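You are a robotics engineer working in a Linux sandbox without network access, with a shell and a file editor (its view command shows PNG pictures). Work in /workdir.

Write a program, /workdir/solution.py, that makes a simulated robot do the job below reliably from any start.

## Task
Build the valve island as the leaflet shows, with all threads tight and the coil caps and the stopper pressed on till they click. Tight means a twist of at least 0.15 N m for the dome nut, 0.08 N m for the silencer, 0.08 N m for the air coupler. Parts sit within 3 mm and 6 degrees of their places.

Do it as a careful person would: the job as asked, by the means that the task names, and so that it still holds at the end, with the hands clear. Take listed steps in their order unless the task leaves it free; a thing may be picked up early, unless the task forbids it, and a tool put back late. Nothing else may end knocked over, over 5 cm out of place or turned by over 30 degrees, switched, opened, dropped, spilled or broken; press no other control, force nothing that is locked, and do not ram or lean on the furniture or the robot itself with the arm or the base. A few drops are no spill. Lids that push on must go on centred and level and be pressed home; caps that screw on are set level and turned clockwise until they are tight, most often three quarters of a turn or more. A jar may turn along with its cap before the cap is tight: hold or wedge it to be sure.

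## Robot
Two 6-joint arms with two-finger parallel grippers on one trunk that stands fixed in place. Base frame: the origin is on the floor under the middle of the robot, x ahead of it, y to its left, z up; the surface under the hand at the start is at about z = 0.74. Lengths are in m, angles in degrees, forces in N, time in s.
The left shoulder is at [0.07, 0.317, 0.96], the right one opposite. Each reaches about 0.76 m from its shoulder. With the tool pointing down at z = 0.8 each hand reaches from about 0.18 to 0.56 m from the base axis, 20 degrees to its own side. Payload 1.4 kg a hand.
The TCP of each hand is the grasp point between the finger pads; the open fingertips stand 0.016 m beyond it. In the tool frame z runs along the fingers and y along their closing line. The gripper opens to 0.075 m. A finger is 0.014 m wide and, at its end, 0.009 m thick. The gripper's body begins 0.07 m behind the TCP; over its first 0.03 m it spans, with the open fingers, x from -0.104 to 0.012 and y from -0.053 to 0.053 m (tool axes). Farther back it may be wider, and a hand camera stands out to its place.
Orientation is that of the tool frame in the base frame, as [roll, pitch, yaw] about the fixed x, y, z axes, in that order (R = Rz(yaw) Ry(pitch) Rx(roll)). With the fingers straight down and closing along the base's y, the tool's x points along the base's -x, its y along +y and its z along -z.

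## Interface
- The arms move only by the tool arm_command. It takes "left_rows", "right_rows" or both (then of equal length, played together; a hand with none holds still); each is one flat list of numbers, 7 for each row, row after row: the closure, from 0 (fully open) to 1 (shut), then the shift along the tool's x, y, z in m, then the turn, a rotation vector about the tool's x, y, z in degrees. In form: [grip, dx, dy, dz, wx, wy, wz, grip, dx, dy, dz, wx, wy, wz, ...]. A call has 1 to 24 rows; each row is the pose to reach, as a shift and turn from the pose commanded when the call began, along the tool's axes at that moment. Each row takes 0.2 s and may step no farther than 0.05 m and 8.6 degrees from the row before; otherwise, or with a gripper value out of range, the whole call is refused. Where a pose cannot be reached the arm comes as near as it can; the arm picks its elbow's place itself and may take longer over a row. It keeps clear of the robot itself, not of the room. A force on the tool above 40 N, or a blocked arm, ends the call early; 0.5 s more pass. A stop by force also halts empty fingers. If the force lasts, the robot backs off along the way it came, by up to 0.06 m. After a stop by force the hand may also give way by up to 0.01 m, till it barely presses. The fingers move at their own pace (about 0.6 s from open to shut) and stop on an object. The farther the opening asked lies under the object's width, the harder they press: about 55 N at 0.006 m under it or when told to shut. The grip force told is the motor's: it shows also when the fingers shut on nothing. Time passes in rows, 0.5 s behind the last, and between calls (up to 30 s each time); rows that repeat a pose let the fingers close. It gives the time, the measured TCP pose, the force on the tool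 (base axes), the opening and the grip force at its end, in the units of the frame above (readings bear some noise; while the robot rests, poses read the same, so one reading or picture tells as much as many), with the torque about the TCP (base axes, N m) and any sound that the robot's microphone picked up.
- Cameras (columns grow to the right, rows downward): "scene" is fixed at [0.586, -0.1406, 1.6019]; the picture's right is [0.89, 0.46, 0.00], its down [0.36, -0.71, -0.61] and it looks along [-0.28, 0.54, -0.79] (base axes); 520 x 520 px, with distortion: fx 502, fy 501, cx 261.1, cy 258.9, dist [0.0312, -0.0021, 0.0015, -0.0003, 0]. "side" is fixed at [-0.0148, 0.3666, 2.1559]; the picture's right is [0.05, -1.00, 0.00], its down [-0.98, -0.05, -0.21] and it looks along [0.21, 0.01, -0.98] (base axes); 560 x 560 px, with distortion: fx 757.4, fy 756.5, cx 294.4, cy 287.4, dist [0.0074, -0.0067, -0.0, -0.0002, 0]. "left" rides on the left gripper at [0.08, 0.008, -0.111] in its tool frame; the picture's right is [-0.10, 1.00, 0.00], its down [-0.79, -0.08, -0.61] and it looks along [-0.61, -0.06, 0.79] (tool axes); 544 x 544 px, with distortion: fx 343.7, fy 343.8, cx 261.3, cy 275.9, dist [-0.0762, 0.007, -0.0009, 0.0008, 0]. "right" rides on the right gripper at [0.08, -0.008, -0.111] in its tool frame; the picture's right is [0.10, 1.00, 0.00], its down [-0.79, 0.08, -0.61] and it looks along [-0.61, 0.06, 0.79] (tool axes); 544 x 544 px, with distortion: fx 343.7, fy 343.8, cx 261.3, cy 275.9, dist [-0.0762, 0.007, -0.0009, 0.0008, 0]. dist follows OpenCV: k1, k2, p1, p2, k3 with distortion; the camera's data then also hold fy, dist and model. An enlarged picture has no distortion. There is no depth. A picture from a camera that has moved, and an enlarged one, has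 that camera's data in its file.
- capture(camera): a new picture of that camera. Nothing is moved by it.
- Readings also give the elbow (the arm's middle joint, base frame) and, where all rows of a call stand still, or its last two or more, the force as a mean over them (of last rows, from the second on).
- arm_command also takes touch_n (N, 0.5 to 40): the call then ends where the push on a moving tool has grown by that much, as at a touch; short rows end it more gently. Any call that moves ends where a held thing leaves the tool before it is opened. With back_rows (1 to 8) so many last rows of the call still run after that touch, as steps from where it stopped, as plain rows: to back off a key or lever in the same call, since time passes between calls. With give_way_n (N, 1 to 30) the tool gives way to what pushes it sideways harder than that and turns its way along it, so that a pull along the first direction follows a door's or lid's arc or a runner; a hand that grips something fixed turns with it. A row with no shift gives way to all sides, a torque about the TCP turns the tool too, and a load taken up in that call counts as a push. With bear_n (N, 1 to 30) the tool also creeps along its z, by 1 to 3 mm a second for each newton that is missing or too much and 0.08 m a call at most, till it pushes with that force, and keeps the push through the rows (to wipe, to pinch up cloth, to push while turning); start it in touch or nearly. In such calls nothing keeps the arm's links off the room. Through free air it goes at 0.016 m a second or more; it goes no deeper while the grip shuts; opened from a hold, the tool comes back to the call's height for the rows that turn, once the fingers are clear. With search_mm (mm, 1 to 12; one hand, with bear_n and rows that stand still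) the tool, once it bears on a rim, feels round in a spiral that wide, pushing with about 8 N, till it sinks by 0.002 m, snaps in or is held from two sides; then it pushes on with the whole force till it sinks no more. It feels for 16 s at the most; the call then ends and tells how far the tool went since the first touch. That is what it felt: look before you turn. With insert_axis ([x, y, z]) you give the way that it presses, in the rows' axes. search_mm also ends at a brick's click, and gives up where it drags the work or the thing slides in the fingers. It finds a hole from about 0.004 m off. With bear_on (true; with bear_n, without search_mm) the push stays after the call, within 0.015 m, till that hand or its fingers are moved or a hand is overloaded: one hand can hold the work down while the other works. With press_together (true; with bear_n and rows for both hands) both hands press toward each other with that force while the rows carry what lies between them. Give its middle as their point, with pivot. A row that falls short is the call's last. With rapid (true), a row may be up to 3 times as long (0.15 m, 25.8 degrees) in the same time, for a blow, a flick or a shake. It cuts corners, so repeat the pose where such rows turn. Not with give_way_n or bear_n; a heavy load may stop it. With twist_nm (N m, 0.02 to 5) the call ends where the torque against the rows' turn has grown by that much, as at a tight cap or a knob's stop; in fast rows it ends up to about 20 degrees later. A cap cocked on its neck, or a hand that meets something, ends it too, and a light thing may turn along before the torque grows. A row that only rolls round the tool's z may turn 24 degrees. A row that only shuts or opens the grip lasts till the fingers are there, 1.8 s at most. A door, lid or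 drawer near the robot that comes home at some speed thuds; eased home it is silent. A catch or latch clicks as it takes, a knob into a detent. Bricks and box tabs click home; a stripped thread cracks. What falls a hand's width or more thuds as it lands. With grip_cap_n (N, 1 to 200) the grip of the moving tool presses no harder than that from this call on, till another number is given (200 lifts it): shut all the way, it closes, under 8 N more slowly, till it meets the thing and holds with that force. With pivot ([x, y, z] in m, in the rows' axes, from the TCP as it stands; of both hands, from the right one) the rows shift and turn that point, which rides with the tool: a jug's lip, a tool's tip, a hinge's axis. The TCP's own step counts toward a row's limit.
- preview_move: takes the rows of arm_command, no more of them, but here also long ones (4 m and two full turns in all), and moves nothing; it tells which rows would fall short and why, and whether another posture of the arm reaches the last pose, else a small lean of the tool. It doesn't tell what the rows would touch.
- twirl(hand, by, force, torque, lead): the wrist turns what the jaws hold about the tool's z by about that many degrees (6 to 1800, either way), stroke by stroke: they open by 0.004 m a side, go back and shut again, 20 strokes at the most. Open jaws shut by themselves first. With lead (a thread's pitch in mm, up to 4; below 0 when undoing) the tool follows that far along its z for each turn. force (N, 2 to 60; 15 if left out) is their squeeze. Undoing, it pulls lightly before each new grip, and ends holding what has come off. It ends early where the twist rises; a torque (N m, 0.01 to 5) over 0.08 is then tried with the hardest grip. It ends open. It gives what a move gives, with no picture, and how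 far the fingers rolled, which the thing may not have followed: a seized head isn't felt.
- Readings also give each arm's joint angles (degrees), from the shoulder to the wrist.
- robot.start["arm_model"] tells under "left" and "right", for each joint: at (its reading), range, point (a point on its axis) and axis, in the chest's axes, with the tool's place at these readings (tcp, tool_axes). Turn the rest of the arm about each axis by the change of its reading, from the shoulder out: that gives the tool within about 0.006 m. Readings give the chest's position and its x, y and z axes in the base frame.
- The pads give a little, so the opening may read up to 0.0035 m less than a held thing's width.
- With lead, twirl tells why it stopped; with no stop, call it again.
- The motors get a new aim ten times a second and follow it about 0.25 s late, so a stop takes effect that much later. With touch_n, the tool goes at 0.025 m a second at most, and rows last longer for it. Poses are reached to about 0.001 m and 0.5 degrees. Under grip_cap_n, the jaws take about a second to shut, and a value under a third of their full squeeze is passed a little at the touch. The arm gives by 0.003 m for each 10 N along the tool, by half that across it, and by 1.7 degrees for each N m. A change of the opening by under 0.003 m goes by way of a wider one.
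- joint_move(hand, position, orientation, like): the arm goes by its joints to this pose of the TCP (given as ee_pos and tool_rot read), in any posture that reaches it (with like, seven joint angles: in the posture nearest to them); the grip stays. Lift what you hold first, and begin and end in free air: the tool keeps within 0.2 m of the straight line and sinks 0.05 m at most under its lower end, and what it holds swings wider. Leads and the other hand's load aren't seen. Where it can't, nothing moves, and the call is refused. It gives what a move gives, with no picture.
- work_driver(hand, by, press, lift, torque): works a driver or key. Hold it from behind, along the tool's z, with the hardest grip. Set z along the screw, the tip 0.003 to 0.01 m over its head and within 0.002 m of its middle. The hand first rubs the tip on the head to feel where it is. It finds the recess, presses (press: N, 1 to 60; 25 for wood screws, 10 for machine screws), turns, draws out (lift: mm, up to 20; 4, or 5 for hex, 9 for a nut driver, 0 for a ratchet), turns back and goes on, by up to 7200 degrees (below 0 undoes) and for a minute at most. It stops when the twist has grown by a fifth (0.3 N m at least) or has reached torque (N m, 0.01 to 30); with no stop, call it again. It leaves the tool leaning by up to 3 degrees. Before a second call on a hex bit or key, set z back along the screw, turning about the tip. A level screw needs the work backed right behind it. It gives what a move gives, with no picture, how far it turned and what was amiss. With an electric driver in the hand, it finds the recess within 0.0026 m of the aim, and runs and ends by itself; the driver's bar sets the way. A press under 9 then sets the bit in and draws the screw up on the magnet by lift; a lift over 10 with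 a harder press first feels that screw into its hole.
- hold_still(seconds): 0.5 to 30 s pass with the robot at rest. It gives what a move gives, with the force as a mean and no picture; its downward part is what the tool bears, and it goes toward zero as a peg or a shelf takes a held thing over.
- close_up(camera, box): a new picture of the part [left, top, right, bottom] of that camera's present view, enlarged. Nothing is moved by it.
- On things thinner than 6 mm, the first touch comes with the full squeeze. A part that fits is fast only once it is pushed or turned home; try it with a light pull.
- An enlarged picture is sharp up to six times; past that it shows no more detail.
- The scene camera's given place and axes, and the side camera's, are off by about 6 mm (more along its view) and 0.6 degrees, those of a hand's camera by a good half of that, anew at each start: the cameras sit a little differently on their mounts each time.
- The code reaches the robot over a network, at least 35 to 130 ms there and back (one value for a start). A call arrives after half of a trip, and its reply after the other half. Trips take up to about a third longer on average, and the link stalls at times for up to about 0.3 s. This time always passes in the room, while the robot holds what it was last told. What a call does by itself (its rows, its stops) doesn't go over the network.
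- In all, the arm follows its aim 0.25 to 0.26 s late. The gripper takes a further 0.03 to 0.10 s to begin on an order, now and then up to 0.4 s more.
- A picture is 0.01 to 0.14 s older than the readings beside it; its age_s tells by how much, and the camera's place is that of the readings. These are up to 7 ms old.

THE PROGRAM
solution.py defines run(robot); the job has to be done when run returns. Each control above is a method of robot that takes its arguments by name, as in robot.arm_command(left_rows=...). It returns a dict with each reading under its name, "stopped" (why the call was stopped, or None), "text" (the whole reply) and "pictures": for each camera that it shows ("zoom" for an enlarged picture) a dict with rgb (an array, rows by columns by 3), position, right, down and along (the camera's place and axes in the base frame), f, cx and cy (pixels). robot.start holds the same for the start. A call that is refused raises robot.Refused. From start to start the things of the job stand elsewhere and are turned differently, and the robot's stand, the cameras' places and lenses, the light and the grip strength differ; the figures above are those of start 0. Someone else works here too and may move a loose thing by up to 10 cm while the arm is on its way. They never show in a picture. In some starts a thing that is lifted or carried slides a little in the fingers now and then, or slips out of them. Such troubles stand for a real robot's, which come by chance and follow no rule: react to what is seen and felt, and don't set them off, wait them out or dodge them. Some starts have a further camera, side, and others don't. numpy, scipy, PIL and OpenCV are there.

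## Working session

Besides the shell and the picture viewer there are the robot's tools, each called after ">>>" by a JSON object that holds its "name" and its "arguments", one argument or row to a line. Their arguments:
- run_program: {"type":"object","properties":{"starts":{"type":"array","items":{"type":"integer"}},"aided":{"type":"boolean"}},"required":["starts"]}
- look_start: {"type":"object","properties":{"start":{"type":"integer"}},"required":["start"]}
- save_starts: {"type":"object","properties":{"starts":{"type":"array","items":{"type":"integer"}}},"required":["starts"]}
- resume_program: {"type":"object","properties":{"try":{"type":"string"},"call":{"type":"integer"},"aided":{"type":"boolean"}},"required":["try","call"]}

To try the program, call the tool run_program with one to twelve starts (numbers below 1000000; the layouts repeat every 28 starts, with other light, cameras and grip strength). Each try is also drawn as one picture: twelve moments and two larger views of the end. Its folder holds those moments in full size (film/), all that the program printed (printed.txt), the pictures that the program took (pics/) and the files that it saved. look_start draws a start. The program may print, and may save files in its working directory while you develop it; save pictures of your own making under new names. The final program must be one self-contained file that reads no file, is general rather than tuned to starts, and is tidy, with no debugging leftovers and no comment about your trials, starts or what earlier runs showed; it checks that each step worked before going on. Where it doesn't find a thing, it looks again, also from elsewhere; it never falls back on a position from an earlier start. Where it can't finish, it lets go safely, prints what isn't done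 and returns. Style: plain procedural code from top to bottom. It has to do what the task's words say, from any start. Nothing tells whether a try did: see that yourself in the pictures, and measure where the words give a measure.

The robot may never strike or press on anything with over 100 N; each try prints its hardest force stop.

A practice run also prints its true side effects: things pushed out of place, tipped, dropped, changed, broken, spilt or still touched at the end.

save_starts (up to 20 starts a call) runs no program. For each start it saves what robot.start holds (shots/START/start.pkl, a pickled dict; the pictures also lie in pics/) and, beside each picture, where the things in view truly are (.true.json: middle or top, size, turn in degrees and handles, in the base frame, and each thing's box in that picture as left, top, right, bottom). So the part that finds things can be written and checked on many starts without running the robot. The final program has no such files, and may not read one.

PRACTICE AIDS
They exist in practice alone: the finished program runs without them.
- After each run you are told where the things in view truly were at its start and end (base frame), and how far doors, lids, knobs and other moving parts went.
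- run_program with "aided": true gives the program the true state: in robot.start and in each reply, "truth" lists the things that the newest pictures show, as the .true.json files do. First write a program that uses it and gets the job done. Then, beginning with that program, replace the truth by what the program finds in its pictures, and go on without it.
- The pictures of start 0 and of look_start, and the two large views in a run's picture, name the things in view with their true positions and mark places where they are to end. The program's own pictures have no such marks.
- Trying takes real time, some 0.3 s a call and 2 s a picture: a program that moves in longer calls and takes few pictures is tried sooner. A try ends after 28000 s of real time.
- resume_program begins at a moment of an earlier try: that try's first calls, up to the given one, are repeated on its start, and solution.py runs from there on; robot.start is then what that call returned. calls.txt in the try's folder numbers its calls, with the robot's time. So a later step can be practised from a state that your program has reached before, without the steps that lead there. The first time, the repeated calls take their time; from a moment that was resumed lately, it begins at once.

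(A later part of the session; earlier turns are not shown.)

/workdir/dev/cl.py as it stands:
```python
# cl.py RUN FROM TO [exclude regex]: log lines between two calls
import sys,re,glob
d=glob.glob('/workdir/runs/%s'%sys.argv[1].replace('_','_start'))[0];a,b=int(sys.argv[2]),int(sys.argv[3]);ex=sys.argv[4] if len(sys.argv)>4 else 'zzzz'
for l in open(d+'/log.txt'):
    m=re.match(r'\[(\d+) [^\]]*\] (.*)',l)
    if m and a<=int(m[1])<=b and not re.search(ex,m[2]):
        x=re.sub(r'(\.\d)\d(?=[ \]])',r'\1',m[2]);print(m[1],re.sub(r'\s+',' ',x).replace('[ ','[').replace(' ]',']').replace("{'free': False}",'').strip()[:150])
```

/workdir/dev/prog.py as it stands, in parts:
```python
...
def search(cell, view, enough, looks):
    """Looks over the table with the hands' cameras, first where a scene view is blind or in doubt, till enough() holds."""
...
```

```bash
cd /workdir; sed -n 1,215p src/i_routes.py; cat dev/full.py dev/rig.py
```

```text
# ---------------------------------------------------------------- keeping clear of things

FIXED_COLUMNS = np.array([[0.0415, 0, 1, 0, 0.1265, 0.434, 0, 0.868, 0.795], [-0.04, 0, 1, 0, 0, 0, 0.05, 2.5, 0]])
FOLDED = np.array([0, -5, 102, 72, 0, 0]) * DEG
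PARKED = 95 * DEG
FAR_SIDE = np.array([-10, 0, 10]) * MM


@functools.lru_cache(64)
def hand_balls(opening):
    """Balls (x, y, z, radius) in the tool frame that hold the fingers, the gripper's body, the camera and the wrist."""
    balls = []
    for z in (16, 12.5, 9, 5, 1, -3, -8, -13, -19, -26, -34, -44, -58):
        heel, thick = np.interp(z, [-44, 16], [-95, -7]), np.interp(z, [-44, -2, 16], [21, 9, 5])
        balls += [(x, side * (opening / 2 / MM + y), z, 0.05 * (16 - z))
                  for x in np.linspace(heel, 7, 4) for y in (0.2 * thick, thick) for side in (-1, 1)]
    balls += [(x, y, -76, 12) for x in np.linspace(-98, 6, 6) for y in np.linspace(-47, 47, 6)]
    balls += [(x, y, -130, 21) for x in (72, 88) for y in (-10, 10)] + [(x, 0, -150, 16) for x in (20, 45)]
    balls += [(-44, 0, z, 52) for z in (-125, -170, -215)]
    return np.array(balls) * MM


def arm_balls(hand, q):
    """Middles and radii of coarse balls that hold a whole arm."""
    T, _, (base, lift, elbow, wrist, _, _) = linkage(hand, q)
    k = np.linspace(0, 1, 7)[:, None]
    hand_points = apply(T, np.array([[-44, 0, -170], [-44, 0, -120], [-44, 25, -70], [-44, -25, -70], [-15, 25, -20], [-15, -25, -20], [70, 0, -135]]) * MM)
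    return (np.vstack([base - 0.06 * UP, lift + (elbow - lift) * k, elbow + (wrist - elbow) * k, hand_points]),
            np.r_[np.full(15, 0.055), 0.06, 0.06, 0.065, 0.065, 0.04, 0.04, 0.035])


def obstacles(cell, without=()):
    return np.vstack([FIXED_COLUMNS] + [columns_of(t) for t in cell.things if all(t is not other for other in without)])


def clearance(columns, poses, balls):
    """The narrowest gap between the balls and the columns at each tool pose; gaps over 3 cm are not told apart."""
    gaps, columns = np.full(len(poses), 0.03), columns.astype(np.float32)
    halves = abs(columns[:, 2:4]) * columns[:, 4:5] + abs(columns[:, [3, 2]]) * columns[:, 5:6] + columns[:, 6:7] + 0.03
    for first in range(0, len(poses), 256):
        points = apply_all(poses[first:first + 256], balls[:, :3]).reshape(-1, 3).astype(np.float32)
        radii = np.resize(balls[:, 3].astype(np.float32), len(points))
        for kind in (columns[:, 7] < TABLE + 0.05, columns[:, 7] >= TABLE + 0.05):
            some = np.flatnonzero(points[:, 2] - radii < columns[kind, 7].max(initial=0) + 0.03)
            (x, y, z), r = points[some].T.copy(), radii[some]
            west, east, south, north, low = x - r, x + r, y - r, y + r, z - r
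            starts, ends = columns[:, :2] - halves, columns[:, :2] + halves
            near = (ends > [west.min(initial=9), south.min(initial=9)]) & (starts < [east.max(initial=-9), north.max(initial=-9)])
            for k in np.flatnonzero(kind & near.all(1)):
                close = some[(low < columns[k, 7] + 0.03) & (east > starts[k, 0]) & (west < ends[k, 0]) & (north > starts[k, 1]) & (south < ends[k, 1])]
                if len(close):
                    np.minimum.at(gaps, first + close // len(balls), (gap_to(columns[k:k + 1], points[close]) - radii[close]).astype(float))
    return gaps


def above_table(poses, balls):
    return (poses[:, 2, :3] @ balls[:, :3].T - balls[:, 3]).min(1) + poses[:, 2, 3] - TABLE


def platform_gaps(eyes, targets):
    """By how much lines of sight clear the platform."""
    return gap_to(FIXED_COLUMNS[:1], np.linspace(targets, eyes, 24)).min(0)


def room_in_joints(q):
    """How far postures are from the nearest joint limit."""
    return np.minimum(q - LOWEST, HIGHEST - q).min(-1)


def gap_to_itself(hand, postures):
    """How much more room the hand has, at each posture, from the platform, the shoulder and the upper arm than the robot insists on."""
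    balls = hand_balls(0.04)
    balls = balls[balls[:, 0] < 0.06]
    gaps, (T, _, (base, lift, elbow, *_)) = np.ones(len(postures)), linkage(hand, postures)
    near = np.flatnonzero(np.minimum(T[:, 0, 3], T[:, 0, 3] - 0.2 * T[:, 0, 2]) < 0.33)
    for k in np.split(near, range(100, len(near), 100)):
        points = apply_all(T[k], balls[:, :3])
        own = np.hstack([np.linspace(base[k] - 0.1 * UP, base[k], 4, axis=1), np.linspace(lift[k], elbow[k], 8, axis=1)])
        squares = norm(own)[..., None] ** 2 + norm(points)[:, None] ** 2 - 2 * own @ points.transpose(0, 2, 1)
        to_arm = (np.sqrt(abs(squares)) - np.repeat([0.085, 0.073], [4, 8])[:, None]).min(1)
        gaps[k] = (np.minimum(gap_to(FIXED_COLUMNS, points) - 2 * MM, to_arm) - balls[:, 3]).min(1)
    return gaps


def gaps_along(cell, hand, postures, columns):
    """The narrowest gap of the hand, its load and the forearm at each of some postures."""
    arm = cell.arms[hand]
    balls = np.vstack([hand_balls(max(arm.width, arm.opening)), np.c_[arm.load, np.zeros(len(arm.load))]])
    postures = np.array(postures)
    poses = tool_pose(cell, hand, q=postures)
    gaps = np.minimum(clearance(columns, poses, balls), above_table(poses, balls))
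    forearms = np.linspace(*linkage(hand, postures)[2][2:4], 7, axis=1)
    gaps = np.minimum(gaps, gap_to(columns[columns[:, 7] > 0.85], forearms).min(1) - 0.055)
    return np.minimum(gaps, 3 * gap_to_itself(hand, postures))


def raised(cell, hand, q, height):
    """The posture with the tool lifted to a height, and drawn in as far as that needs."""
    T = tool_pose(cell, hand, q=q)
    inward = (shoulder(hand) - T[:3, 3]) * [1, 1, 0]
    trials = joints_for(cell, hand, np.array([moved(T, UP * max(height - T[2, 3], 0) + inward * k) for k in np.arange(0, 0.4, 0.02)]))
    trials[:, 3:] = np.clip(trials[:, 3:], LOWEST[3:] + [0.1, 0.1, 0.01], HIGHEST[3:] - [0.1, 0.1, 0.01])
    good = np.flatnonzero((room_in_joints(trials) > 0) & (trials[:, 2] > STRETCHED + 5 * DEG))
    return trials[good[0]] if len(good) else q


def route(cell, hand, goal, without=()):
    """Joint readings, row by row, on a short way to a posture that keeps clear of things."""
    arm, columns = cell.arms[hand], obstacles(cell, without)
    wanted = 0.022 if arm.calibrated else 0.03
    ends = gaps_along(cell, hand, [arm.q, goal], columns) - 3 * MM
    lifts = [[raised(cell, hand, q, height) for q in (arm.q, goal)] for height in (0.83, 0.87, 0.92, 0.98)]
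    folded = [FOLDED + q * [1, 0, 0, 0, 0, 1] for q in (arm.q, goal)]
    choices = [[], *lifts[:3], [lifts[1][0], (folded[0] + folded[1]) / 2, lifts[1][1]], lifts[3],
               [lifts[2][0], *folded, lifts[2][1]], [lifts[3][0], *folded, lifts[3][1]]]
    best, widest = None, -np.inf
    for stops in choices:
        stops = [arm.q, *stops, goal]
        rows = [q for a, b in zip(stops, stops[1:]) if norm(b - a) > 0.1 * DEG for q in swing(hand, a, b)] or [goal]
        fine = np.array([a + (b - a) * k for a, b in zip([arm.q] + rows, rows) for k in (0.5, 1)])
        places = forward(hand, np.array([arm.q, *fine]))[:, :3, 3]
        leeway = np.minimum(ends[0] + 0.3 * norm((places[1:] - places[0])[:, :2]), ends[1] + 0.3 * norm((places[1:] - places[-1])[:, :2]))
        margin = (gaps_along(cell, hand, fine, columns) - np.minimum(leeway, wanted)).min()
        if margin > widest:
            best, widest = rows, margin
        if margin >= -1e-6:
            break
    return best


def park(cell, hand):
    """Folds an arm away to its own side."""
    goal = FOLDED + [SIDE[hand] * PARKED, 0, 0, 0, 0, 0]
    if abs(cell.arms[hand].q - goal).max() > 8 * DEG:
        drive(cell, hand, [row(q) for q in route(cell, hand, goal)])


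def travel(cell, hand, goal, opening=None, without=(), ending=()):
    """Takes an arm to a posture and on through some more, after moving the other arm out of the way.

    Before it stretches out, the arm stops once, so that its aim is known well enough not to overreach.
    """
    park(cell, "left" if hand == "right" else "right")
    postures = route(cell, hand, goal, without)
    stop = max((k for k, q in enumerate(postures) if q[2] > STRETCHED + 5 * DEG), default=0)
    if stop and goal[2] < STRETCHED - 5 * DEG:
        drive(cell, hand, [row(q, opening) for q in postures[:stop + 1] + [postures[stop]]])
        postures = postures[stop + 1:]
    *postures, before, last = [cell.arms[hand].q, *postures]
    postures = [*postures, before, *[before + (last - before) * k for k in (0.55, 0.85, 1)], *ending][1:]
    drive(cell, hand, [row(q, opening) for q in postures + postures[-1:]])
    if norm(cell.arms[hand].force) > FREE_AIR_FORCE:
        raise trouble(cell.arms[hand], f"the {hand} hand does not come to rest in free air")


def viewpoints(cell, hand, target, distances, count, random):
    """Safe postures from which a hand's camera sees a point above its fingers, each with the direction of the view."""
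    arm = cell.arms[hand]
    heading = np.arctan2(*(target - shoulder(hand))[1::-1])
    yaw, pitch, roll, right, down, distance = random.uniform([-1.9, -0.6, -0.4, -0.15, -0.36, distances[0]],
                                                             [1.9, 0.5, 0.4, 0.15, -0.2, distances[1]], (count, 6)).T
    R, sights = turn(2, heading + yaw) @ turn(1, pitch) @ turn(0, roll) @ FINGERS_DOWN, np.c_[right, down, np.ones(count)]
    sights = apply(camera_in_tool(cell, hand), sights * (distance / norm(sights))[:, None])
    poses = pose(R, target - (R @ sights[..., None])[..., 0])
    q, eyes = joints_for(cell, hand, poses), (poses @ camera_in_tool(cell, hand))[:, :3, 3]
    rays = (target - eyes) / distance[:, None]
    balls = np.vstack([hand_balls(FULL_OPENING), np.c_[arm.load, np.zeros(len(arm.load))]]) + [0, 0, 0, 0 if arm.calibrated else 0.03]
    good = (room_in_joints(q) > 8 * DEG) & (rays[:, 2] < -0.62) & (above_table(poses, balls) > 0.04)
    good &= (q[:, 1] > -15 * DEG) & (q[:, 0] * SIDE[hand] > -70 * DEG) & (q[:, 2] > STRETCHED - 5 * DEG) & (platform_gaps(eyes, target) > 8 * MM)
    good[good] = clearance(obstacles(cell), poses[good], balls) > 0.025
    good[good] = gap_to_itself(hand, q[good]) > 0.01
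    return q[good], rays[good]


# ---------------------------------------------------------------- getting to know the place

def calibrate(cell, hand):
    """Looks at the manifold from several postures and at the fingertips, till the arm's errors are known."""
    arm, random = cell.arms[hand], np.random.default_rng(1)
    visited, found = [], 0
    for attempt in range(9):
        target = apply(manifold_pose(cell), np.array([0, 0, PLATE * MM]))
        q, rays = viewpoints(cell, hand, target, (0.2, 0.32) if found else (0.3, 0.36), 1500, random)
        if not len(q):
            continue
        if found:
            novelty = np.min([norm((q - other) * [1.5, 1, 1, 1, 1, 0.5]) for other in visited], 0)
            goal = q[(novelty - 0.15 * norm(q - arm.q)).argmax()]
        else:
            goal = q[(rays[:, 2] + 0.2 * norm(q[:, 4:]) + 0.3 * attempt * random.random(len(q))).argmin()]
        travel(cell, hand, goal, 0.075 if attempt % 2 else 0.06)
        visited.append(goal)
        if attempt < 3:
            measure_fingers(cell, hand)
        found += measure_manifold(cell, shoot(cell, hand)) is not None
        arm.calibrated = found >= 3
        if found == 6:
            return True
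    return arm.calibrated


def spot_manifold(cell):
    """Seeks the manifold with the scene camera, then with the hands' cameras; gives the scene's view and its pose in that."""
    for attempt, y in enumerate((0.1, -0.15, 0.35) * 2):
        cell.bench = pose(turn(2, -np.pi / 2), [0.55, y, TABLE])
        if attempt < 3:
            view = scene = scene_view(cell, table_places(pose(p=TABLE * UP), (0.12, 0.9), (-0.75, 0.9)))
        else:
            view = look_at(cell, np.array([0.42, y, TABLE]), (0.42, 0.5))
        work = view and find_manifold(view, cell.work, np.array([0.4, 0.1, TABLE]), 0.42, (3 if view.hand else 0.5) * DEG)
        if work:
            set_manifold(cell, work.pose, (25 if view.hand else 7) * MM)
            cell.things, seen = [work], inverse(scene.pose) @ work.pose
from rig import *
run=guarded(prog.run)
# development wrapper: logs calls, keeps pictures with their cameras, saves checkpoints
import os;os.environ['OMP_NUM_THREADS']=os.environ['OPENBLAS_NUM_THREADS']='1'
import sys,time,pickle,json,traceback,copy
sys.path.insert(0,'/workdir/dev')
import numpy as np,cv2,types
cv2.setNumThreads(1)
import build
prog=types.ModuleType('prog');sys.modules['prog']=prog;SRC=build.source();open('prog_used.py','w').write(SRC);exec(compile(SRC,os.path.abspath('prog_used.py'),'exec'),prog.__dict__)
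from prog import *
np.set_printoptions(precision=2,suppress=True,linewidth=200)
LOG=open('log.txt','w');T0=time.time()
G=types.SimpleNamespace(calls=0,clock=0,truth=None,n=0,last=None)
def log(*a):
    print('[%d %.0f/%.0f/%.0f]'%(G.calls,G.clock,time.time()-T0,time.process_time()),*a,file=LOG);LOG.flush()
class Proxy:
    def __init__(s,r):s.r=r;s.start=r.start;s.Refused=r.Refused;G.truth=r.start.get('truth');s.f=open('texts.txt','w')
    def __getattr__(s,n):
        f=getattr(s.r,n)
        def call(**k):
            try:r=f(**k)
            finally:G.calls+=1
            G.clock=r.get('clock',G.clock);G.truth=r.get('truth') or G.truth;G.last=r
            print(G.calls,n,{a:(len(b)//7 if 'rows' in a and isinstance(b,list) else b) for a,b in k.items()},'\n',r['text'] if n not in('capture','close_up') else '',file=s.f);s.f.flush()
            if r.get('stopped'):log('  STOP',n,r['stopped'])
            if 'heard:' in r['text']:log('  HEARD',r['text'].partition('heard:')[2].partition('\n')[0])
            return r
        return call
def keep(name,obj):pickle.dump(obj,open(name+'.pkl','wb'))
def snap(cell):
    c=copy.copy(cell);c.robot=None;return c
def pack(v):
    u=copy.copy(v);u.rgb=cv2.imencode('.jpg',v.rgb,[1,97,cv2.IMWRITE_JPEG_SAMPLING_FACTOR,cv2.IMWRITE_JPEG_SAMPLING_FACTOR_444])[1];u.hidden=cv2.imencode('.png',v.hidden)[1];return u
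def light(cell):
    c=snap(cell);c.work=None;c.lenses={k:Record(**{**vars(l),'rgb':np.zeros((len(l.rgb),1,3),np.uint8),'hidden':np.zeros((len(l.rgb),1),np.uint8)}) for k,l in c.lenses.items()};return c
def hook(name):
    def deco(w):
        f=getattr(prog,name);g=lambda *a,**k:w(f,*a,**k);setattr(prog,name,g);globals()[name]=g;return g
    return deco
DRIVES=open('drives.pkl','wb');os.makedirs('m',exist_ok=True)
NAME={id(m):k for k,m in MODELS.items()}
@hook('fit_edges')
def _(f,*a,**k):
    r=f(*a,**k)
    if r is not None and (getattr(G,'fit',None) is None or r.quality>G.fit.quality):G.fit=r
    return r
@hook('learn_fit')
def _(f,*a,**k):
    G.strain=f(*a,**k);return G.strain
@hook('measure')
def _(f,cell,view,shape,place,*a,**k):
    G.n+=1;G.fit=None;G.strain=-1;name='work' if shape is cell.work else NAME.get(id(shape),'fingers');before=inverse(camera_pose(cell,view.hand))@place(cell.x)
    keep('m/%03d'%G.n,dict(cell=light(cell),view=pack(view),name=name,others=a[0] if a else k.get('others',()),call=G.calls))
    r=f(cell,view,shape,place,*a,**k);after=inverse(camera_pose(cell,view.hand))@place(cell.x);d=unshift(inverse(before)@after)
    im=view.rgb[:,:,::-1].copy();im[view.hidden>0]=im[view.hidden>0]*.8+[40,0,0]
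    if G.fit is not None:
        for p in project(view,apply(G.fit.pose,G.fit.edges.points)):cv2.circle(im,tuple(int(round(x*16)) for x in p),12,(0,0,255) if r is None else (255,0,255),-1,cv2.LINE_AA,4)
    cv2.imwrite('m/%03d_%s.jpg'%(G.n,name),im)
    log('  measure',G.n,name,'OK' if r else 'FAIL','q %.2f sup %d strain %.1f'%((G.fit.quality,G.fit.support,G.strain) if G.fit else (0,0,0)),'moved',d[:3]/MM,d[3:]/DEG)
    return r
@hook('drive')
def _(f,cell,hand,rows,*a,**k):
    arm=cell.arms[hand];b=dict(hand=hand,q0=arm.q,aim0=arm.aim,lag0=arm.lag.copy(),lean0=arm.lean,t0=cell.clock,rows=[(r.q,r.push) for r in rows],opt=k,load=len(arm.load))
    r=f(cell,hand,rows,*a,**k);pickle.dump(dict(b,q1=arm.q,aim1=arm.aim,lag1=arm.lag.copy(),t1=cell.clock,extra=cell.extra,F=arm.force),DRIVES);DRIVES.flush();e=(forward(hand,arm.q)-forward(hand,rows[-1].q))[:3,3]
    log('  drive',hand,len(rows),k or '','err',e/MM,'dq',(arm.q-rows[-1].q)/DEG,'F',arm.force,'Mz %.2f'%arm.moment[2],'w %.1f'%(arm.width/MM),'z %.1f'%((tool_pose(cell,hand)[2,3]-TABLE)/MM),'T' if cell.extra>SETTLING_TIME else '');return r
def guarded(f):
    def run(robot):
        try:f(Proxy(robot))
        except Exception:log(traceback.format_exc());print(traceback.format_exc()[-600:])
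        import resource;log('end rss',resource.getrusage(0).ru_maxrss//1024)
    return run
def checkpoint(name,cell,**k):
    keep('ck_'+name,dict(cell=snap(cell),calls=G.calls,**k));log('CHECKPOINT',name,G.calls)
def restore(robot,path):
    d=pickle.load(open('/workdir/runs/'+path+'.pkl','rb'));d['cell'].robot=robot;d['cell'].clock=robot.start['clock']-time.process_time();G.calls=d['calls'];return Record(**d)
def brief(cell,plan):
    e=seat_error(cell,plan.seat);arm=cell.arms[plan.hand]
    return 'off %s %s F %s M %s w %.1f'%(e[:3]/MM,e[3:]/DEG,arm.force,arm.moment,arm.width/MM)
def pl(p):return 'plan %s %s cost %.1f w %.0f tilt %.0f %s'%(p.thing.kind,p.hand,p.cost,p.grasp.site.width/MM,np.arccos(-(p.start@p.grasp.tool)[2,2])/DEG,'relay askew %.0f'%(norm(unshift(inverse(p.grasp.tool)@p.grasp.squared)[3:])/DEG) if p.seat is None else '') if p else 'no plan'

START=int(os.getcwd().split('start')[-1]) if 'start' in os.getcwd() else 0
def where(t):return '%s %s up %s'%(t.kind,np.round(t.pose[:3,3]/MM-[0,0,740]),t.pose[2,:3])
@hook('plan_move')
def _(f,cell,*a,**k):
    p=f(cell,*a,**k);log(pl(p),where(p.thing) if p else '');return p
@hook('work_on')
def _(f,cell,seat):
    log('WORK',seat.kind,seat.pose[:2,3]/MM);G.seat=seat
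    try:return f(cell,seat)
    except Exception as e:
        log('MISHAP',repr(e),'in',[x.name for x in traceback.extract_tb(e.__traceback__) if x.name not in('_','<lambda>')][1:]);keep('mishap%d'%G.calls,light(cell));raise
@hook('enter')
def _(f,cell,plan,*a):
    G.plan=plan;G.looks=0;r=f(cell,plan,*a);log('ENTERED',plan.thing.kind,'tries',G.looks//2,brief(cell,plan));return r
@hook('look_at_seat')
def _(f,cell,*a,**k):
    r=f(cell,*a,**k);G.looks+=1;log('  seat',brief(cell,G.plan));return r
@hook('check_seat')
def _(f,cell,hand,thing,*a):
    seat=pose(thing.seat[:3,:3],a[0].pose[:3,3])
    try:return f(cell,hand,thing,*a)
    finally:e=seat_error(cell,seat);log('CHECK',thing.kind,e[:3]/MM,e[3:]/DEG,'manifold',cell.x[MANIFOLD]/[MM,MM,DEG])
@hook('shut_on')
def _(f,cell,hand,thing,place,*a):
    o=cell.arms[hand].width;d=(inverse(tool_pose(cell,hand))@thing.pose)
    try:return f(cell,hand,thing,place,*a)
    finally:log('  shut',thing.kind,'from %.1f to %.1f (%.1f)'%(o/MM,cell.arms[hand].width/MM,place.width/MM),'site in tool',apply(d,place.point)/MM)
@hook('take_stock')
def _(f,cell,view,*a):
    old=list(cell.things);G.stock=getattr(G,'stock',0)+1;keep('stock%02d'%G.stock,dict(cell=light(cell),view=pack(view)));r=f(cell,view,*a)
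    gone=[t for t in old if all(t is not u for u in cell.things)];new=[t for t in cell.things if all(t is not u for u in old)]
    log('STOCK',G.stock,view.hand,'gone',[where(t) for t in gone],'new',[where(t) for t in new] if len(new)<9 else len(new),'missing',{k:n-sum(t.kind==k for t in cell.things) for k,n in WANTED.items() if n!=sum(t.kind==k for t in cell.things)});return r
@hook('plan_stroke')
def _(f,cell,*a):
    r=f(cell,*a);log(' stroke',r.hand,'angle %.0f tilt %.0f w %.0f'%(r.angle/DEG,np.arccos(-r.grip[2,2])/DEG,r.site.width/MM),'manifold',cell.x[MANIFOLD]/[MM,MM,DEG]);return r
@hook('turn_held')
def _(f,cell,hand,thing,*a,**k):
    T=tool_pose(cell,hand);r=f(cell,hand,thing,*a,**k);d=unshift(tool_pose(cell,hand)@inverse(T))[5];d=d if d<.5 else d-2*np.pi;thing.total=getattr(thing,'total',0)-d
    e=seat_error(cell,thing.seat);log(' turned %.0f total %.0f'%(-d/DEG,thing.total/DEG),'twist %.2f'%a[2],r,'off',e[:3]/MM,e[3:5]/DEG,'F',cell.arms[hand].force,'M',cell.arms[hand].moment,'w %.1f'%(cell.arms[hand].width/MM));return r
@hook('start_thread')
def _(f,cell,hand,thing):
    G.pull=tool_pose(cell,hand)[2,3];return f(cell,hand,thing)
@hook('let_go')
def _(f,cell,hand,thing):
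    if getattr(G,'pull',None):log(' PULL rose %.1f'%((tool_pose(cell,hand)[2,3]-G.pull)/MM),'F',cell.arms[hand].force);G.pull=None
    return f(cell,hand,thing)
@hook('plan_release')
def _(f,cell,hand,*a):
    r=f(cell,hand,*a)
    if cell.holder:log('release cost %.1f'%r.cost,*(() if r.cost==np.inf else (np.round(r.pose[:2,3]/MM),'lean %.0f up %.1f'%(np.arccos(min(r.pose[2,2],1))/DEG,r.rest[2,2]))))
    return r
@hook('recover')
def _(f,cell):
    log('RECOVER')
    try:return f(cell)
    except Exception as e:log('MISHAP',repr(e),'in',[x.name for x in traceback.extract_tb(e.__traceback__) if x.name not in('_','<lambda>')][1:]);raise
@hook('finish_seat')
def _(f,cell,seat):
    keep('ck%02d'%[s is seat for s in itertools.chain(*STEPS)].index(True),dict(cell=light(cell),calls=G.calls));r=f(cell,seat);log('DONE',seat.kind);return r
@hook('take_inventory')
def _(f,cell):
    f(cell);log('OPENED')
def resume(robot,run,n):
    d=pickle.load(open('/workdir/runs/%s/ck%02d.pkl'%(run,n),'rb'));cell=d['cell'];cell.robot=robot;cell.clock=robot.start['clock']-time.process_time();G.calls=d['calls'];remodel(cell);return cell
@hook('push_part')
def _(f,cell,thing,*a):
    log('WORK push',where(thing));keep('push%d'%G.calls,light(cell))
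    try:r=f(cell,thing,*a);log('PUSHED',r,[where(t) for t in loose_parts(cell,thing.kind)]);return r
    except Exception as e:
        log('MISHAP',repr(e),'in',[x.name for x in traceback.extract_tb(e.__traceback__) if x.name not in('_','<lambda>')][1:]);keep('mishap%d'%G.calls,light(cell));raise
@hook('plan_push')
def _(f,cell,*a):
    P=f(cell,*a)
    if P.cost==np.inf:log('no push');return P
    log('plan push',P.hand,'cost %.1f'%P.cost,np.round(P.way/MM),'fingers' if P.pick is None else 'bar x%.0f pick %.1f'%(P.pick.grasp.site.point[0]/MM,P.pick.cost));return P
@hook('sweep')
def _(f,cell,P,held):
    log('SWEEP cost %.1f'%P.cost,np.round(P.way/MM),'tilt %.0f'%(np.arccos(-P.path[2][2,2])/DEG),'slope %.0f'%(-np.arcsin((P.path[2]@held_pose(cell))[2,0])/DEG));return f(cell,P,held)
@hook('bring_nearer')
def _(f,cell,thing):
    log('WORK near',where(thing));keep('near%d'%G.calls,light(cell))
    try:return f(cell,thing)
    except Exception as e:
        log('MISHAP',repr(e),'in',[x.name for x in traceback.extract_tb(e.__traceback__) if x.name not in('_','<lambda>')][1:]);raise
@hook('take')
def _(f,cell,p):
    if time.process_time()>LIMIT:raise KeyError('CPU limit')
    log(' take',p.thing.kind,p.hand,'gcost %.1f'%p.grasp.cost);return f(cell,p)
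@hook('survey')
def _(f,cell):
    if time.process_time()>LIMIT:raise KeyError('CPU limit')
    return f(cell)
LIMIT=900
```

```bash
cd /workdir; python dev/cl.py 036_41 60 95 'measure' | cut -c1-220 | head -70; cat dev/top.py | head -60; cat src/f_motion.py
```

```text
60 STOCK 3 right gone [] new [] missing {}
61 drive right 12 err [-0.1 2.1 -1.9] dq [0.2 0.4 -0.2 0.3 -0.0 0.2] F [2.5 -0.1 -0.5] Mz -0.0 w 74.9 z 105.2
62 STOCK 4 right gone [] new [] missing {}
64 drive right 25 err [-2.2 -0.1 -0.2] dq [0.2 -0.0 0.1 0.1 0.0 0.3] F [-0.2 -0.5 0.4] Mz -0.0 w 74.9 z 116.7
65 STOCK 5 right gone [] new [] missing {}
66 drive right 11 err [0.9 1.2 0.4] dq [0.0 0.3 -0.7 0.4 0.0 -0.2] F [1.1 1. -0.2] Mz -0.0 w 74.9 z 121.6
67 STOCK 6 right gone [] new [] missing {}
68 drive right 21 err [-4.0 -0.7 0.8] dq [-0.7 -0.2 0. -0.3 -0.1 0.8] F [-0.3 -1.9 1.3] Mz -0.0 w 74.9 z 269.4
70 drive left 35 err [-6.9 -0.9 -7.1] dq [-0.9 0.4 1.4 -1.2 -0.4 0.6] F [1.1 0.2 0.3] Mz 0.0 w 75.0 z 120.0 T
71 STOCK 7 left gone [] new [] missing {}
72 drive left 11 err [0.2 -0.6 5.7] dq [0.0 -0.7 -0.1 0.1 -0.2 0.0] F [-1.3 1.7 -0.2] Mz -0.0 w 75.0 z 166.4
73 STOCK 8 left gone ['cap [466. 19. -0.] up [-0. 0. 1.]'] new [] missing {'cap': 1}
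75 drive left 29 err [-1.2 1.4 -1.2] dq [0.2 0.3 0. -0.3 -0.1 -0.7] F [0.2 1.5 0.2] Mz -0.0 w 75.0 z 264.0
77 drive right 24 err [1.1 2.2 0.1] dq [0.2 0.3 -0.7 0.2 0.1 -0.2] F [-3.3 -0.1 -0.8] Mz -0.0 w 74.9 z 98.2
78 STOCK 9 right gone [] new ['cap [464. 13. -0.] up [0. -0. 1.]'] missing {}
79 drive right 21 err [-0.2 0.4 -0.9] dq [-0.2 -0.2 0.4 -0.3 0.3 0.3] F [0. -1.5 1.7] Mz 0.0 w 74.9 z 267.5
81 drive left 26 err [4.0 -0.9 2.1] dq [0.0 0.6 -1.5 0.3 -0.2 0.2] F [-1.8 0.9 0.8] Mz 0.0 w 75.0 z 124.2
82 STOCK 10 left gone [] new [] missing {}
83 drive left 10 err [-0.9 1.3 1.2] dq [-0.0 -0.3 0.1 0.2 0.3 -0.0] F [1.6 -0.7 0.5] Mz 0.0 w 75.0 z 170.1
84 STOCK 11 left gone [] new [] missing {}
84 OPENED
84 WORK hard gasket [155. 259. -0.] up [-0. 0. 1.]
84 plan gasket left cost 15.1 w 24 tilt 33 relay askew 0 gasket [155. 259. -0.] up [-0. 0. 1.]
84 take gasket left gcost 6.8
85 drive left 11 err [1.0 -1.2 1.0] dq [-0.1 0.1 -0.3 0.4 -0.3 -0.1] F [-0.2 -1. 0.6] Mz -0.0 w 35.8 z 45.7 T
87 drive left 7 err [2.0 -1.9 0.7] dq [-0.5 0.0 -0.4 0.3 -0.2 0.5] F [-1. -0.3 0.4] Mz 0.0 w 35.8 z 47.2 T
88 drive left 7 err [0.5 0.8 0.9] dq [0.2 -0.3 0.0 0.0 -0.0 -0.3] F [0.7 -0.8 0.5] Mz 0.0 w 35.8 z 26.2 T
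90 drive left 5 err [2.4 2.7 6.0] dq [0.1 -1.0 -0.8 2.1 0.6 -0.0] F [3.9 3. 10.6] Mz -0.0 w 35.8 z 18.9
91 shut gasket from 35.8 to 0.1 (24.0) site in tool [0.7 -1.6 19.9]
91 MISHAP RuntimeError('the fingers missed the gasket') in ['take', 'shut_on']
91 RECOVER
93 drive left 4 err [5.5 3.4 3.2] dq [0.4 -0.1 -1.4 1.4 0.2 -0.3] F [0.1 -0.4 -0.4] Mz 0.0 w 10.3 z 51.6 T
94 drive left 11 err [-6.2 -2.3 -2.4] dq [1.3 0.5 0.1 0.4 0. -1.] F [0.5 0.3 -1.1] Mz 0.0 w 10.3 z 262.3 T
from plan2 import *
COL=dict(manifold=(170,170,170),gasket=(0,160,0),valve=(255,120,0),bar=(0,0,0),nut=(0,160,200),coil=(90,0,90),cap=(0,120,255),silencer=(60,90,160),coupler=(120,120,0),stopper=(0,0,255),driver=(80,200,120),holder=(130,110,100),leaflet=(235,235,235))
S=430
def px(p):p=np.atleast_2d(p);return np.c_[(0.7-p[:,1])*S,(0.86-p[:,0])*S]
def outline(im,pts,col,th=-1):
    h=cv2.convexHull((px(pts)*16).astype(np.int32))
    cv2.fillConvexPoly(im,h,col,cv2.LINE_AA,4) if th<0 else cv2.polylines(im,[h],True,col,th,cv2.LINE_AA,4)
def top(cell,title=''):
    im=np.full((int(.8*S),int(1.3*S),3),255,np.uint8)
    outline(im,np.array([[x,y] for x in(0,.168) for y in(-.434,.434)]),(225,225,255))
    for h in SIDE:
        for r in(.55,.68):cv2.circle(im,tuple(px(shoulder(h))[0].astype(int)),int(r*S),(210,230,210),1,cv2.LINE_AA)
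    for t in sorted(cell.things,key=lambda t:t.kind in WANTED):
        for s in MODELS[t.kind].solids:outline(im,apply(t.pose,s.corners),COL.get(t.kind,(150,200,230)))
    cv2.putText(im,title,(4,18),0,.6,(0,0,0),2);return im
def tile(ims,n,name):
    ims=ims+[ims[0]*0]*(-len(ims)%n);cv2.imwrite(name,np.vstack([np.hstack([np.pad(i,((1,1),(1,1),(0,0))) for i in ims[k:k+n]]) for k in range(0,len(ims),n)]))
if __name__=='__main__':tile([top(load(int(k)),k) for k in sys.argv[1:]],3,'/workdir/dev/top.png')


# ---------------------------------------------------------------- moving the soft arms
#
# A joint rests off its command by a bias and by its friction. A second filter learns both for each arm,
# with the shifts that the controller adds to its aim, and each row is commanded that much beyond its goal.

LAG_USUAL = np.r_[np.zeros(15), np.array([0.33, 0.6, 0.45, 0.62, 0.62, 0.52]) * DEG, np.array([0.06, 0.05, 0.1]) * DEG]
LAG_DOUBT = np.r_[np.full(3, 5 * MM), np.full(3, 0.5 * DEG), np.array([0.1, 0.3, 0.3, 0.3, 0.3, 0.3, 0.06, 0.1, 0.5]) * DEG,
                  np.array([0.12, 0.35, 0.25, 0.2, 0.2, 0.2, 0.03, 0.04, 0.1]) * DEG]
LAG_LIMIT = np.r_[np.full(6, np.inf), np.full(6, 1.3 * DEG), 2.5 * LAG_DOUBT[12:]]
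AIM_LOST = np.diag(np.r_[np.full(3, 10 * MM), np.full(3, 1.5 * DEG)]) ** 2
AIM_SCATTER = np.diag(np.r_[0.5 * MM, 0.5 * MM, 0.75 * MM, np.full(3, 0.15 * DEG)]) ** 2
PRESLIDING = 0.13 * DEG
WRIST_DELAY = np.array([0, 0, 0, 1, 1, 1]) * 0.4
SETTLING_TIME = 1.15
NO_PUSH = np.zeros(6)
FREE_AIR_FORCE = 11


def lag_terms(q, lean):
    """The lag of each joint behind its command is this matrix times the arm's lag parameters."""
    load = np.diag(weight_torque(q))[:, 1:4]
    return np.hstack([np.zeros((6, 6)), np.eye(6), load, -np.diag(lean), -abs(load) * np.reshape(lean, (6, 1))])


def new_arm(hand, start):
    q = joints_read(start, hand)
    return Record(q=q, aim=forward(hand, q), lean=np.zeros(6), run_in=np.zeros(6),
                  opening=FULL_OPENING, width=start[hand + "_gripper_width"], easy_elbow=40 * DEG,
                  lag=LAG_USUAL.copy(), lag_doubt=np.diag(LAG_DOUBT) ** 2, mount=camera_mount(hand),
                  force=np.zeros(3), moment=np.zeros(3), calibrated=False, load=np.zeros((0, 3)))


def aim_gap(arm, hand, lean):
    """How far the aim that would explain the joints' rest lies from the supposed one, along and about the base axes."""
    implied = forward(hand, arm.q - lag_terms(arm.q, lean) @ arm.lag)
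    return np.r_[(implied - arm.aim)[:3, 3], unshift(implied @ inverse(arm.aim))[3:]]


def learn_lag(arm, hand, free):
    """Compares where the joints came to rest with their command, and judges from that which way they lean."""
    J, gap = jacobian(hand, arm.q), aim_gap(arm, hand, arm.lean)
    to_joints = np.linalg.pinv(J, 0.01)
    friction = -lag_terms(arm.q, np.ones(6))[:, 15:] @ arm.lag[15:]
    A = np.hstack([np.eye(6), J @ lag_terms(arm.q, arm.lean)[:, 6:]])
    noise = AIM_SCATTER + J @ np.diag(0.05 * DEG + friction * np.exp(-arm.run_in / (0.35 * DEG))) ** 2 @ J.T
    if free and gap @ np.linalg.solve(A @ arm.lag_doubt @ A.T + noise, gap) > 20:
        free = (abs(to_joints @ aim_gap(arm, hand, np.zeros(6))) > friction + 0.5 * DEG).any()
        arm.lag_doubt[:3, :3] += AIM_LOST[:3, :3] * (1 if free else 0.04)
        arm.lag_doubt[:6, :6] += np.diag(gap ** 2) * free
    if free:
        gain = arm.lag_doubt @ A.T @ np.linalg.inv(A @ arm.lag_doubt @ A.T + noise)
        arm.lag = np.clip(arm.lag + gain @ gap, LAG_USUAL - LAG_LIMIT, LAG_USUAL + LAG_LIMIT)
        arm.lag_doubt = arm.lag_doubt - gain @ A @ arm.lag_doubt
        arm.aim = pose(shift(arm.lag[:6])[:3, :3] @ arm.aim[:3, :3], arm.aim[:3, 3] + arm.lag[:3])
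        arm.lag[:6] = 0
    felt = np.clip(-to_joints @ aim_gap(arm, hand, np.zeros(6)) / np.maximum(friction, 0.1 * DEG), -1, 1)
    arm.run_in = arm.run_in * free
    arm.lean = np.where(arm.run_in > 0.6 * DEG, arm.lean, felt)


def take_readings(cell, reply):
    cell.clock = reply["clock"] - time.process_time()
    cell.sounds += reply["text"].partition("heard:")[2].partition("\n")[0]
    for hand, arm in cell.arms.items():
        q = joints_read(reply, hand)
        age_calibration(cell, hand, norm(q - arm.q))
        arm.q, arm.width = q, reply[hand + "_gripper_width"]
        arm.force = np.array(reply.get(hand + "_mean force", reply[hand + "_ft_force"]))
        arm.moment = np.array(reply[hand + "_moment"])


def lose_aim(cell, hand):
    """After a stop, or a move that the robot made by itself, its aim is only known to be near the tool."""
    arm = cell.arms[hand]
    arm.lean, arm.run_in = np.zeros(6), np.zeros(6)
    arm.aim = forward(hand, arm.q - lag_terms(arm.q, arm.lean) @ arm.lag)
    arm.lag_doubt[:6, :6] += AIM_LOST


def trouble(arm, text):
    """The mishap for a move that went wrong; an arm that was stretched out at the time will shun that more."""
    if arm.q[2] < STRETCHED:
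        arm.easy_elbow = min(arm.easy_elbow + 5 * DEG, 55 * DEG)
    return RuntimeError(text)


def row(q, opening=None, push=NO_PUSH):
    """One row of a move: joint readings to reach, the fingers' opening, and a force and torque to exert."""
    return Record(q=q, opening=opening, push=push)


def drive(cell, hand, rows, free=True, **options):
    """Plays rows; free tells that they end touching nothing. Gives whether twist_nm ended them; other stops are mishaps."""
    arm = cell.arms[hand]
    q, lean, run_in, last, opening = arm.q, arm.lean, arm.run_in, arm.aim, arm.opening
    steps = []
    for r in rows:
        step = r.q - q
        run_in = np.where(step * lean >= 0, run_in, 0) + abs(step)
        q, lean = r.q, np.clip(lean + step / PRESLIDING, -1, 1)
        command = q - lag_terms(q, lean) @ arm.lag + WRIST_DELAY * step * (r is not rows[-1])
        if r.push.any():
            command = command + jacobian(hand, q).T @ r.push / STIFFNESS
        goal = forward(hand, np.clip(bent(command, max(command[2], LOWEST[2])), LOWEST, HIGHEST))
        opening = opening if r.opening is None else r.opening
        gap = unshift(inverse(last) @ goal)
        n = int(max(norm(gap[:3]) / 0.049, norm(gap[3:]) / (8.5 * DEG))) + 1
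        steps += [(last @ shift(gap * (k + 1) / n), opening) for k in range(n)]
        last = goal
    travel = norm(q - arm.q)
    for some in np.array_split(range(len(steps)), (len(steps) + 23) // 24):
        numbers, back, began = [], inverse(arm.aim), cell.clock
        for goal, opening in steps[some[0]:some[-1] + 1]:
            x = unshift(back @ goal)
            numbers += [np.clip(1 - opening / FULL_OPENING, 0, 1), *x[:3], *(x[3:] / DEG)]
        reply = cell.robot.arm_command(**{hand + "_rows": [float(x) for x in numbers]}, **options)
        take_readings(cell, reply)
        way = (goal - arm.aim)[:3, 3]
        carry = np.eye(len(arm.lag))
        carry[:3, 3:6] = np.cross(way, np.eye(3))
        arm.lag_doubt = carry @ arm.lag_doubt @ carry.T
        arm.aim, arm.opening = goal, opening
        if reply["stopped"] or "out of reach" in reply["text"]:
            lose_aim(cell, hand)
            if "twist_nm" in options and reply["stopped"] and "left the tool" not in reply["stopped"]:
                return True
            raise trouble(arm, reply["stopped"] or "a pose was out of reach")
        cell.extra = cell.clock - began - 0.2 * len(numbers) / 7
        if cell.extra > SETTLING_TIME:
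            arm.lag_doubt[:3, :3] += np.eye(3) * min(MM + 0.03 * norm(way), 0.01) ** 2
    arm.lean, arm.run_in = lean, run_in
    arm.lag_doubt += np.diag(np.r_[np.full(3, 0.2 * MM), np.zeros(3), np.full(6, 0.08 * DEG * np.sqrt(travel + 0.02)), np.zeros(12)]) ** 2
    learn_lag(arm, hand, free and arm.force[2] < 3 and norm(arm.force) < FREE_AIR_FORCE)
    return False


def straight(cell, hand, start, end, steps):
    """Joint readings along a straight line between two true tool poses; steps are fractions of the way."""
    turning = unshift(inverse(start) @ end)[3:]
    poses = np.array([pose(start[:3, :3] @ shift([0, 0, 0, *turning * k])[:3, :3], start[:3, 3] + (end - start)[:3, 3] * k)
                      for k in [0.0, *steps]])
    lean = np.clip(np.diff(joints_for(cell, hand, poses), axis=0) / PRESLIDING, -1, 1)
    return list(joints_for(cell, hand, poses[1:], lean))


def paced(length, first, top, last):
    """Fractions of a way for rows whose steps grow from first up to top and shrink again to last."""
    marks, step = [0.0], first / 2
    while marks[-1] < length:
        step = min(2 * step, top, max(last, (length - marks[-1]) / 2.2))
        marks.append(marks[-1] + step)
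    return np.array(marks[1:] or [1.0]) / (marks[-1] or 1.0)


def swing(hand, start, end):
    """Joint readings on the direct way between two postures, one for each row."""
    poses = [forward(hand, start + (end - start) * k / 6) for k in range(7)]
    gaps = np.array([unshift(inverse(a) @ b) for a, b in zip(poses, poses[1:])])
    n = int(6 * max(norm(gaps[:, :3]).max() / 0.045, norm(gaps[:, 3:]).max() / (7.8 * DEG))) + 1
    if min(start[2], end[2]) < STRETCHED:
        n = max(n, int(abs(end[2] - start[2]) / (5 * DEG)) + 1)
    return [start + (end - start) * (k + 1) / n for k in range(n)]
```

```bash
cd /workdir; cat > dev/t.py <<'E'
import glob,re,collections
res=collections.defaultdict(lambda:[0,0,[]])
for f in sorted(glob.glob('/workdir/runs/03[0-9]_*/log.txt')):
    p=None;last=None
    for l in open(f):
        m=re.search(r'plan gasket (\w+) cost ([\d.]+) w (\d+) tilt (\d+)(.*)',l)
        if m:p=(int(m[3]),int(m[4]),'relay' in m[5])
        if ' drive ' in l:last=l
        m=re.search(r'shut gasket from ([\d.]+) to ([\d.]+) \(([\d.]+)\) site in tool \[(.*)\]',l)
        if m and p:
            ok=abs(float(m[2])-float(m[3]))<3
            r=res[p];r[0]+=ok;r[1]+=1
            if not ok or p[2]:r[2].append((f.split('/')[3],ok,m[4],re.search(r'F \[(.*?)\]',last)[1]))
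for k in sorted(res):print(k,res[k][0],res[k][1],res[k][2][:5])
E
python dev/t.py | cut -c1-420; python dev/sm.py 035 | cut -c1-260 | head -80
```

```text
(24, 0, False) 10 10 []
(24, 0, True) 1 1 [('030_start59', True, '-2.21 -1.2  12.48', '-0.1  0.4  4.7')]
(24, 3, False) 1 1 []
(24, 9, True) 1 2 [('030_start32', False, ' 0.67  2.1  15.97', '-2.9 -0.4  0.6'), ('035_start143', True, ' 3.51  0.64 15.98', ' 1.3 -0.5  7.4')]
(24, 11, True) 2 2 [('032_start56', True, '-2.28  0.57 12.25', '-0.3  0.1  0.3'), ('032_start68', True, '-4.14  0.4  13.56', ' 0.9 -0.4  7.7')]
(24, 12, False) 6 6 []
(24, 13, True) 0 1 [('030_start32', False, ' 3.27 -0.1  13.8 ', '0.8 0.1 0.8')]
(24, 22, False) 1 1 []
(24, 25, False) 2 2 []
(24, 30, True) 0 1 [('036_start41', False, ' 0.46 -0.06 20.91', '2.5 3.  7.3')]
(24, 31, True) 0 1 [('035_start153', False, '-0.75 -1.39 25.94', ' 6.7 -1.  13.3')]
(24, 32, True) 0 1 [('035_start153', False, '-2.66  0.09 22.55', ' 5.1 -3.1 10.9')]
(24, 33, False) 1 1 []
(24, 33, True) 0 5 [('035_start153', False, '-2.44 -0.94 23.54', ' 6.4 -0.5 10.3'), ('036_start41', False, ' 0.76 -1.67 19.99', ' 3.9  3.  10.6'), ('036_start41', False, ' 1.57 -0.7  20.33', ' 4.3  1.6 10. '), ('036_start41', False, '-1.83 -0.35 21.46', '1.5 3.3 5.8'), ('036_start41', False, '-1.75 -0.43 18.81', '2.  1.8 7.4')]
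(24, 35, False) 8 8 []
(24, 38, True) 1 1 [('032_start82', True, ' 5.85  0.45 14.36', '-0.6 -0.2  2.7')]
(24, 39, True) 1 1 [('035_start166', True, ' 4.3  -1.28 14.5 ', '-5.   0.9  2.5')]
(24, 41, True) 1 1 [('030_start32', True, ' 9.22  0.68 13.83', '-2.7  0.7  2.4')]
(24, 43, True) 1 1 [('035_start144', True, ' 5.42  0.75 17.4 ', '-2.3 -0.9  4. ')]
(24, 45, True) 1 1 [('032_start77', True, ' 7.64 -0.22 11.  ', ' 0.7 -0.3  2. ')]
(24, 47, True) 1 1 [('032_start74', True, '11.38  2.03 16.1 ', '-2.1 -2.3  1.6')]
(24, 48, True) 0 1 [('032_start82', False, '11.02  4.49 14.36', '-0.6 -0.5  1. ')]
(24, 49, True) 2 2 [('032_start82', True, ' 4.61 -0.32 14.58', '-4.9  0.2  0.9'), ('035_start166', True, ' 2.17  0.71 16.07', '-4.5 -1.   1.2')]
(24, 50, True) 1 1 [('036_start146', True, ' 7.27 -2.57 13.  ', ' 0.2 -0.5  0.4')]
(24, 51, True) 1 1 [('030_start37', True, ' 3.47 -0.26 17.76', '-5.4  0.6  1.3')]
(24, 52, True) 2 2 [('030_start34', True, ' 3.78 -0.88 16.01', '-5.1 -0.2  1.7'), ('035_start146', True, ' 4.99 -1.94 14.28', '-3.6  0.1  0.9')]
(48, 0, False) 30 30 []
(48, 2, False) 1 1 []
(48, 4, False) 1 1 []
(48, 6, True) 0 1 [('032_start56', False, ' 2.2   0.93 13.32', ' 0.7 -0.2  1. ')]
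(48, 12, False) 27 27 []
(48, 22, False) 2 2 []
(48, 25, False) 13 13 []
(48, 35, False) 11 11 []
(48, 37, True) 1 1 [('032_start77', True, ' 2.13 -1.48 15.5 ', '-1.5 -1.7  1.2')]
(48, 45, True) 1 1 [('035_start167', True, ' 6.27 -0.8  17.54', '-2.1 -1.7  1.2')]
(48, 46, True) 1 1 [('036_start167', True, ' 9.55 -0.93 10.27', '-3.5 -1.6  2.7')]
035_start140 t=344/712/147  open136 | near s s s !130 the fingers missed the nut<take> !132 a pose was out of reach<free_hands,glide> !133 a pose was out of reach<free_hands,glide> !134 a pose was out of reach<free_hands,glide> !135 a pose was out of reach<fre
035_start142 t=2773/4785/905  open97 gas(s s !146 a pose was out of reach<arrive,travel> !146 a pose was out of reach<arrive,travel> !150 the bar is not in the fingers as it was<put_aside,lower_onto> !154 the bar is not in the fingers as it was<put_aside,lower
035_start143 t=2451/4401/404  open88 gas gas(e4) gas(r12) val val(r10) val(r7 s r8) bar(!263 no grasp is open on a bar<> s r28 !284 the fingers missed the bar<fetch,take> s r18) nut(14x2318) nut(16x2146) coi coi(r5) coi(r9) cap cap cap(e10) sil(e4 11x1077) sil
035_start144 t=2814/4994/524  open140 gas(e4) gas gas(r14) val(r10) val(r7) val(r6) bar(r16 !342 the bar does not go onto its seat<fetch> s e3) nut(s 15x2324) nut(e2 23x2133) coi coi coi cap cap cap(r12) sil(r10 15x1089) sil(r14 !1118 the manifold is not where
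035_start145 t=2704/4708/462  open94 gas gas(e2) gas val(s) val(r10 !171 stopped in row 9 (left hand): the held thing l<arrive,travel> s !192 stopped in row 8 (left hand): the held thing l<arrive,travel> s) val(r11) bar(r12) nut(16x2346) nut(17x2126) coi(r5) c
035_start146 t=2922/4763/965  open173 gas(s s) gas gas(r14) val(r8) val(r11 !253 stopped in row 11 (left hand): the held thing <arrive,travel> s r11) val(r12 e2) bar(s s.. e2) nut(15x2309) nut(16x2127) coi coi(r9) | coil s s.. !827 no coil is to be found<> s..
035_start151 t=2295/4141/328  open100 gas gas(e2) gas(!114 stopped in row 5 (right hand): the arm was blo<take,glide> s e3) val val val(r7 e2) bar nut(14x2319) nut(r10 r12 !425 the fingers missed the nut<fetch,take> s r13 r15 r14 22x2157) coi coi(r6) coi(r8) c
035_start153 t=673/1272/304  open109 gas gas(e2) | push r16 s s r27 !130 the fingers missed the gasket<fetch,take> s !142 no grasp is open on a gasket<> s !161 no grasp is open on a gasket<> s !172 no grasp is open on a gasket<> s r29 !188 the fingers missed t
035_start154 t=2381/4424/424  open91 gas(s) gas(e2) gas val val val(r9) bar nut(22x2318) nut(r10 e2 17x2128) coi coi coi(r6) cap cap cap sil(10x1080) sil(e2 8x1085) cou(!998 the fingers are held up on their way down<screw_in,grip_seated> s 16x1093) sto 
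035_start159 t=2384/4541/421  open93 gas gas(e2) gas val(!131 stopped in row 4 (left hand): the held thing l<take,glide> s) val val(r6 s) bar(!232 no grasp is open on a bar<> s r26 !253 the fingers missed the bar<fetch,take> s r34 e9) nut(23x2330) nut(r11 s s 
035_start166 t=2675/4931/434  open99 gas(s e2) gas(r15) gas(r18) val val(r12) val(r16) bar(!365 the bar does not go onto its seat<fetch> s) nut(21x2317) nut(22x2147) coi coi(r5) coi(r6) cap(e2) cap(e4) cap sil(9x1080) sil(r11 9x1093) cou(13x1065) sto(r25) 
035_start167 t=1136/1665/367  open53 gas(e3) gas gas(r12 e2) val val val(r8 e2) | bar r34 r35 r36 r37 r38 r33 r33 r36 r35 r36 r34 r36 r36 r37 r36 r36 r35 r36 r37 r36 r37 r36 r38 r37
```

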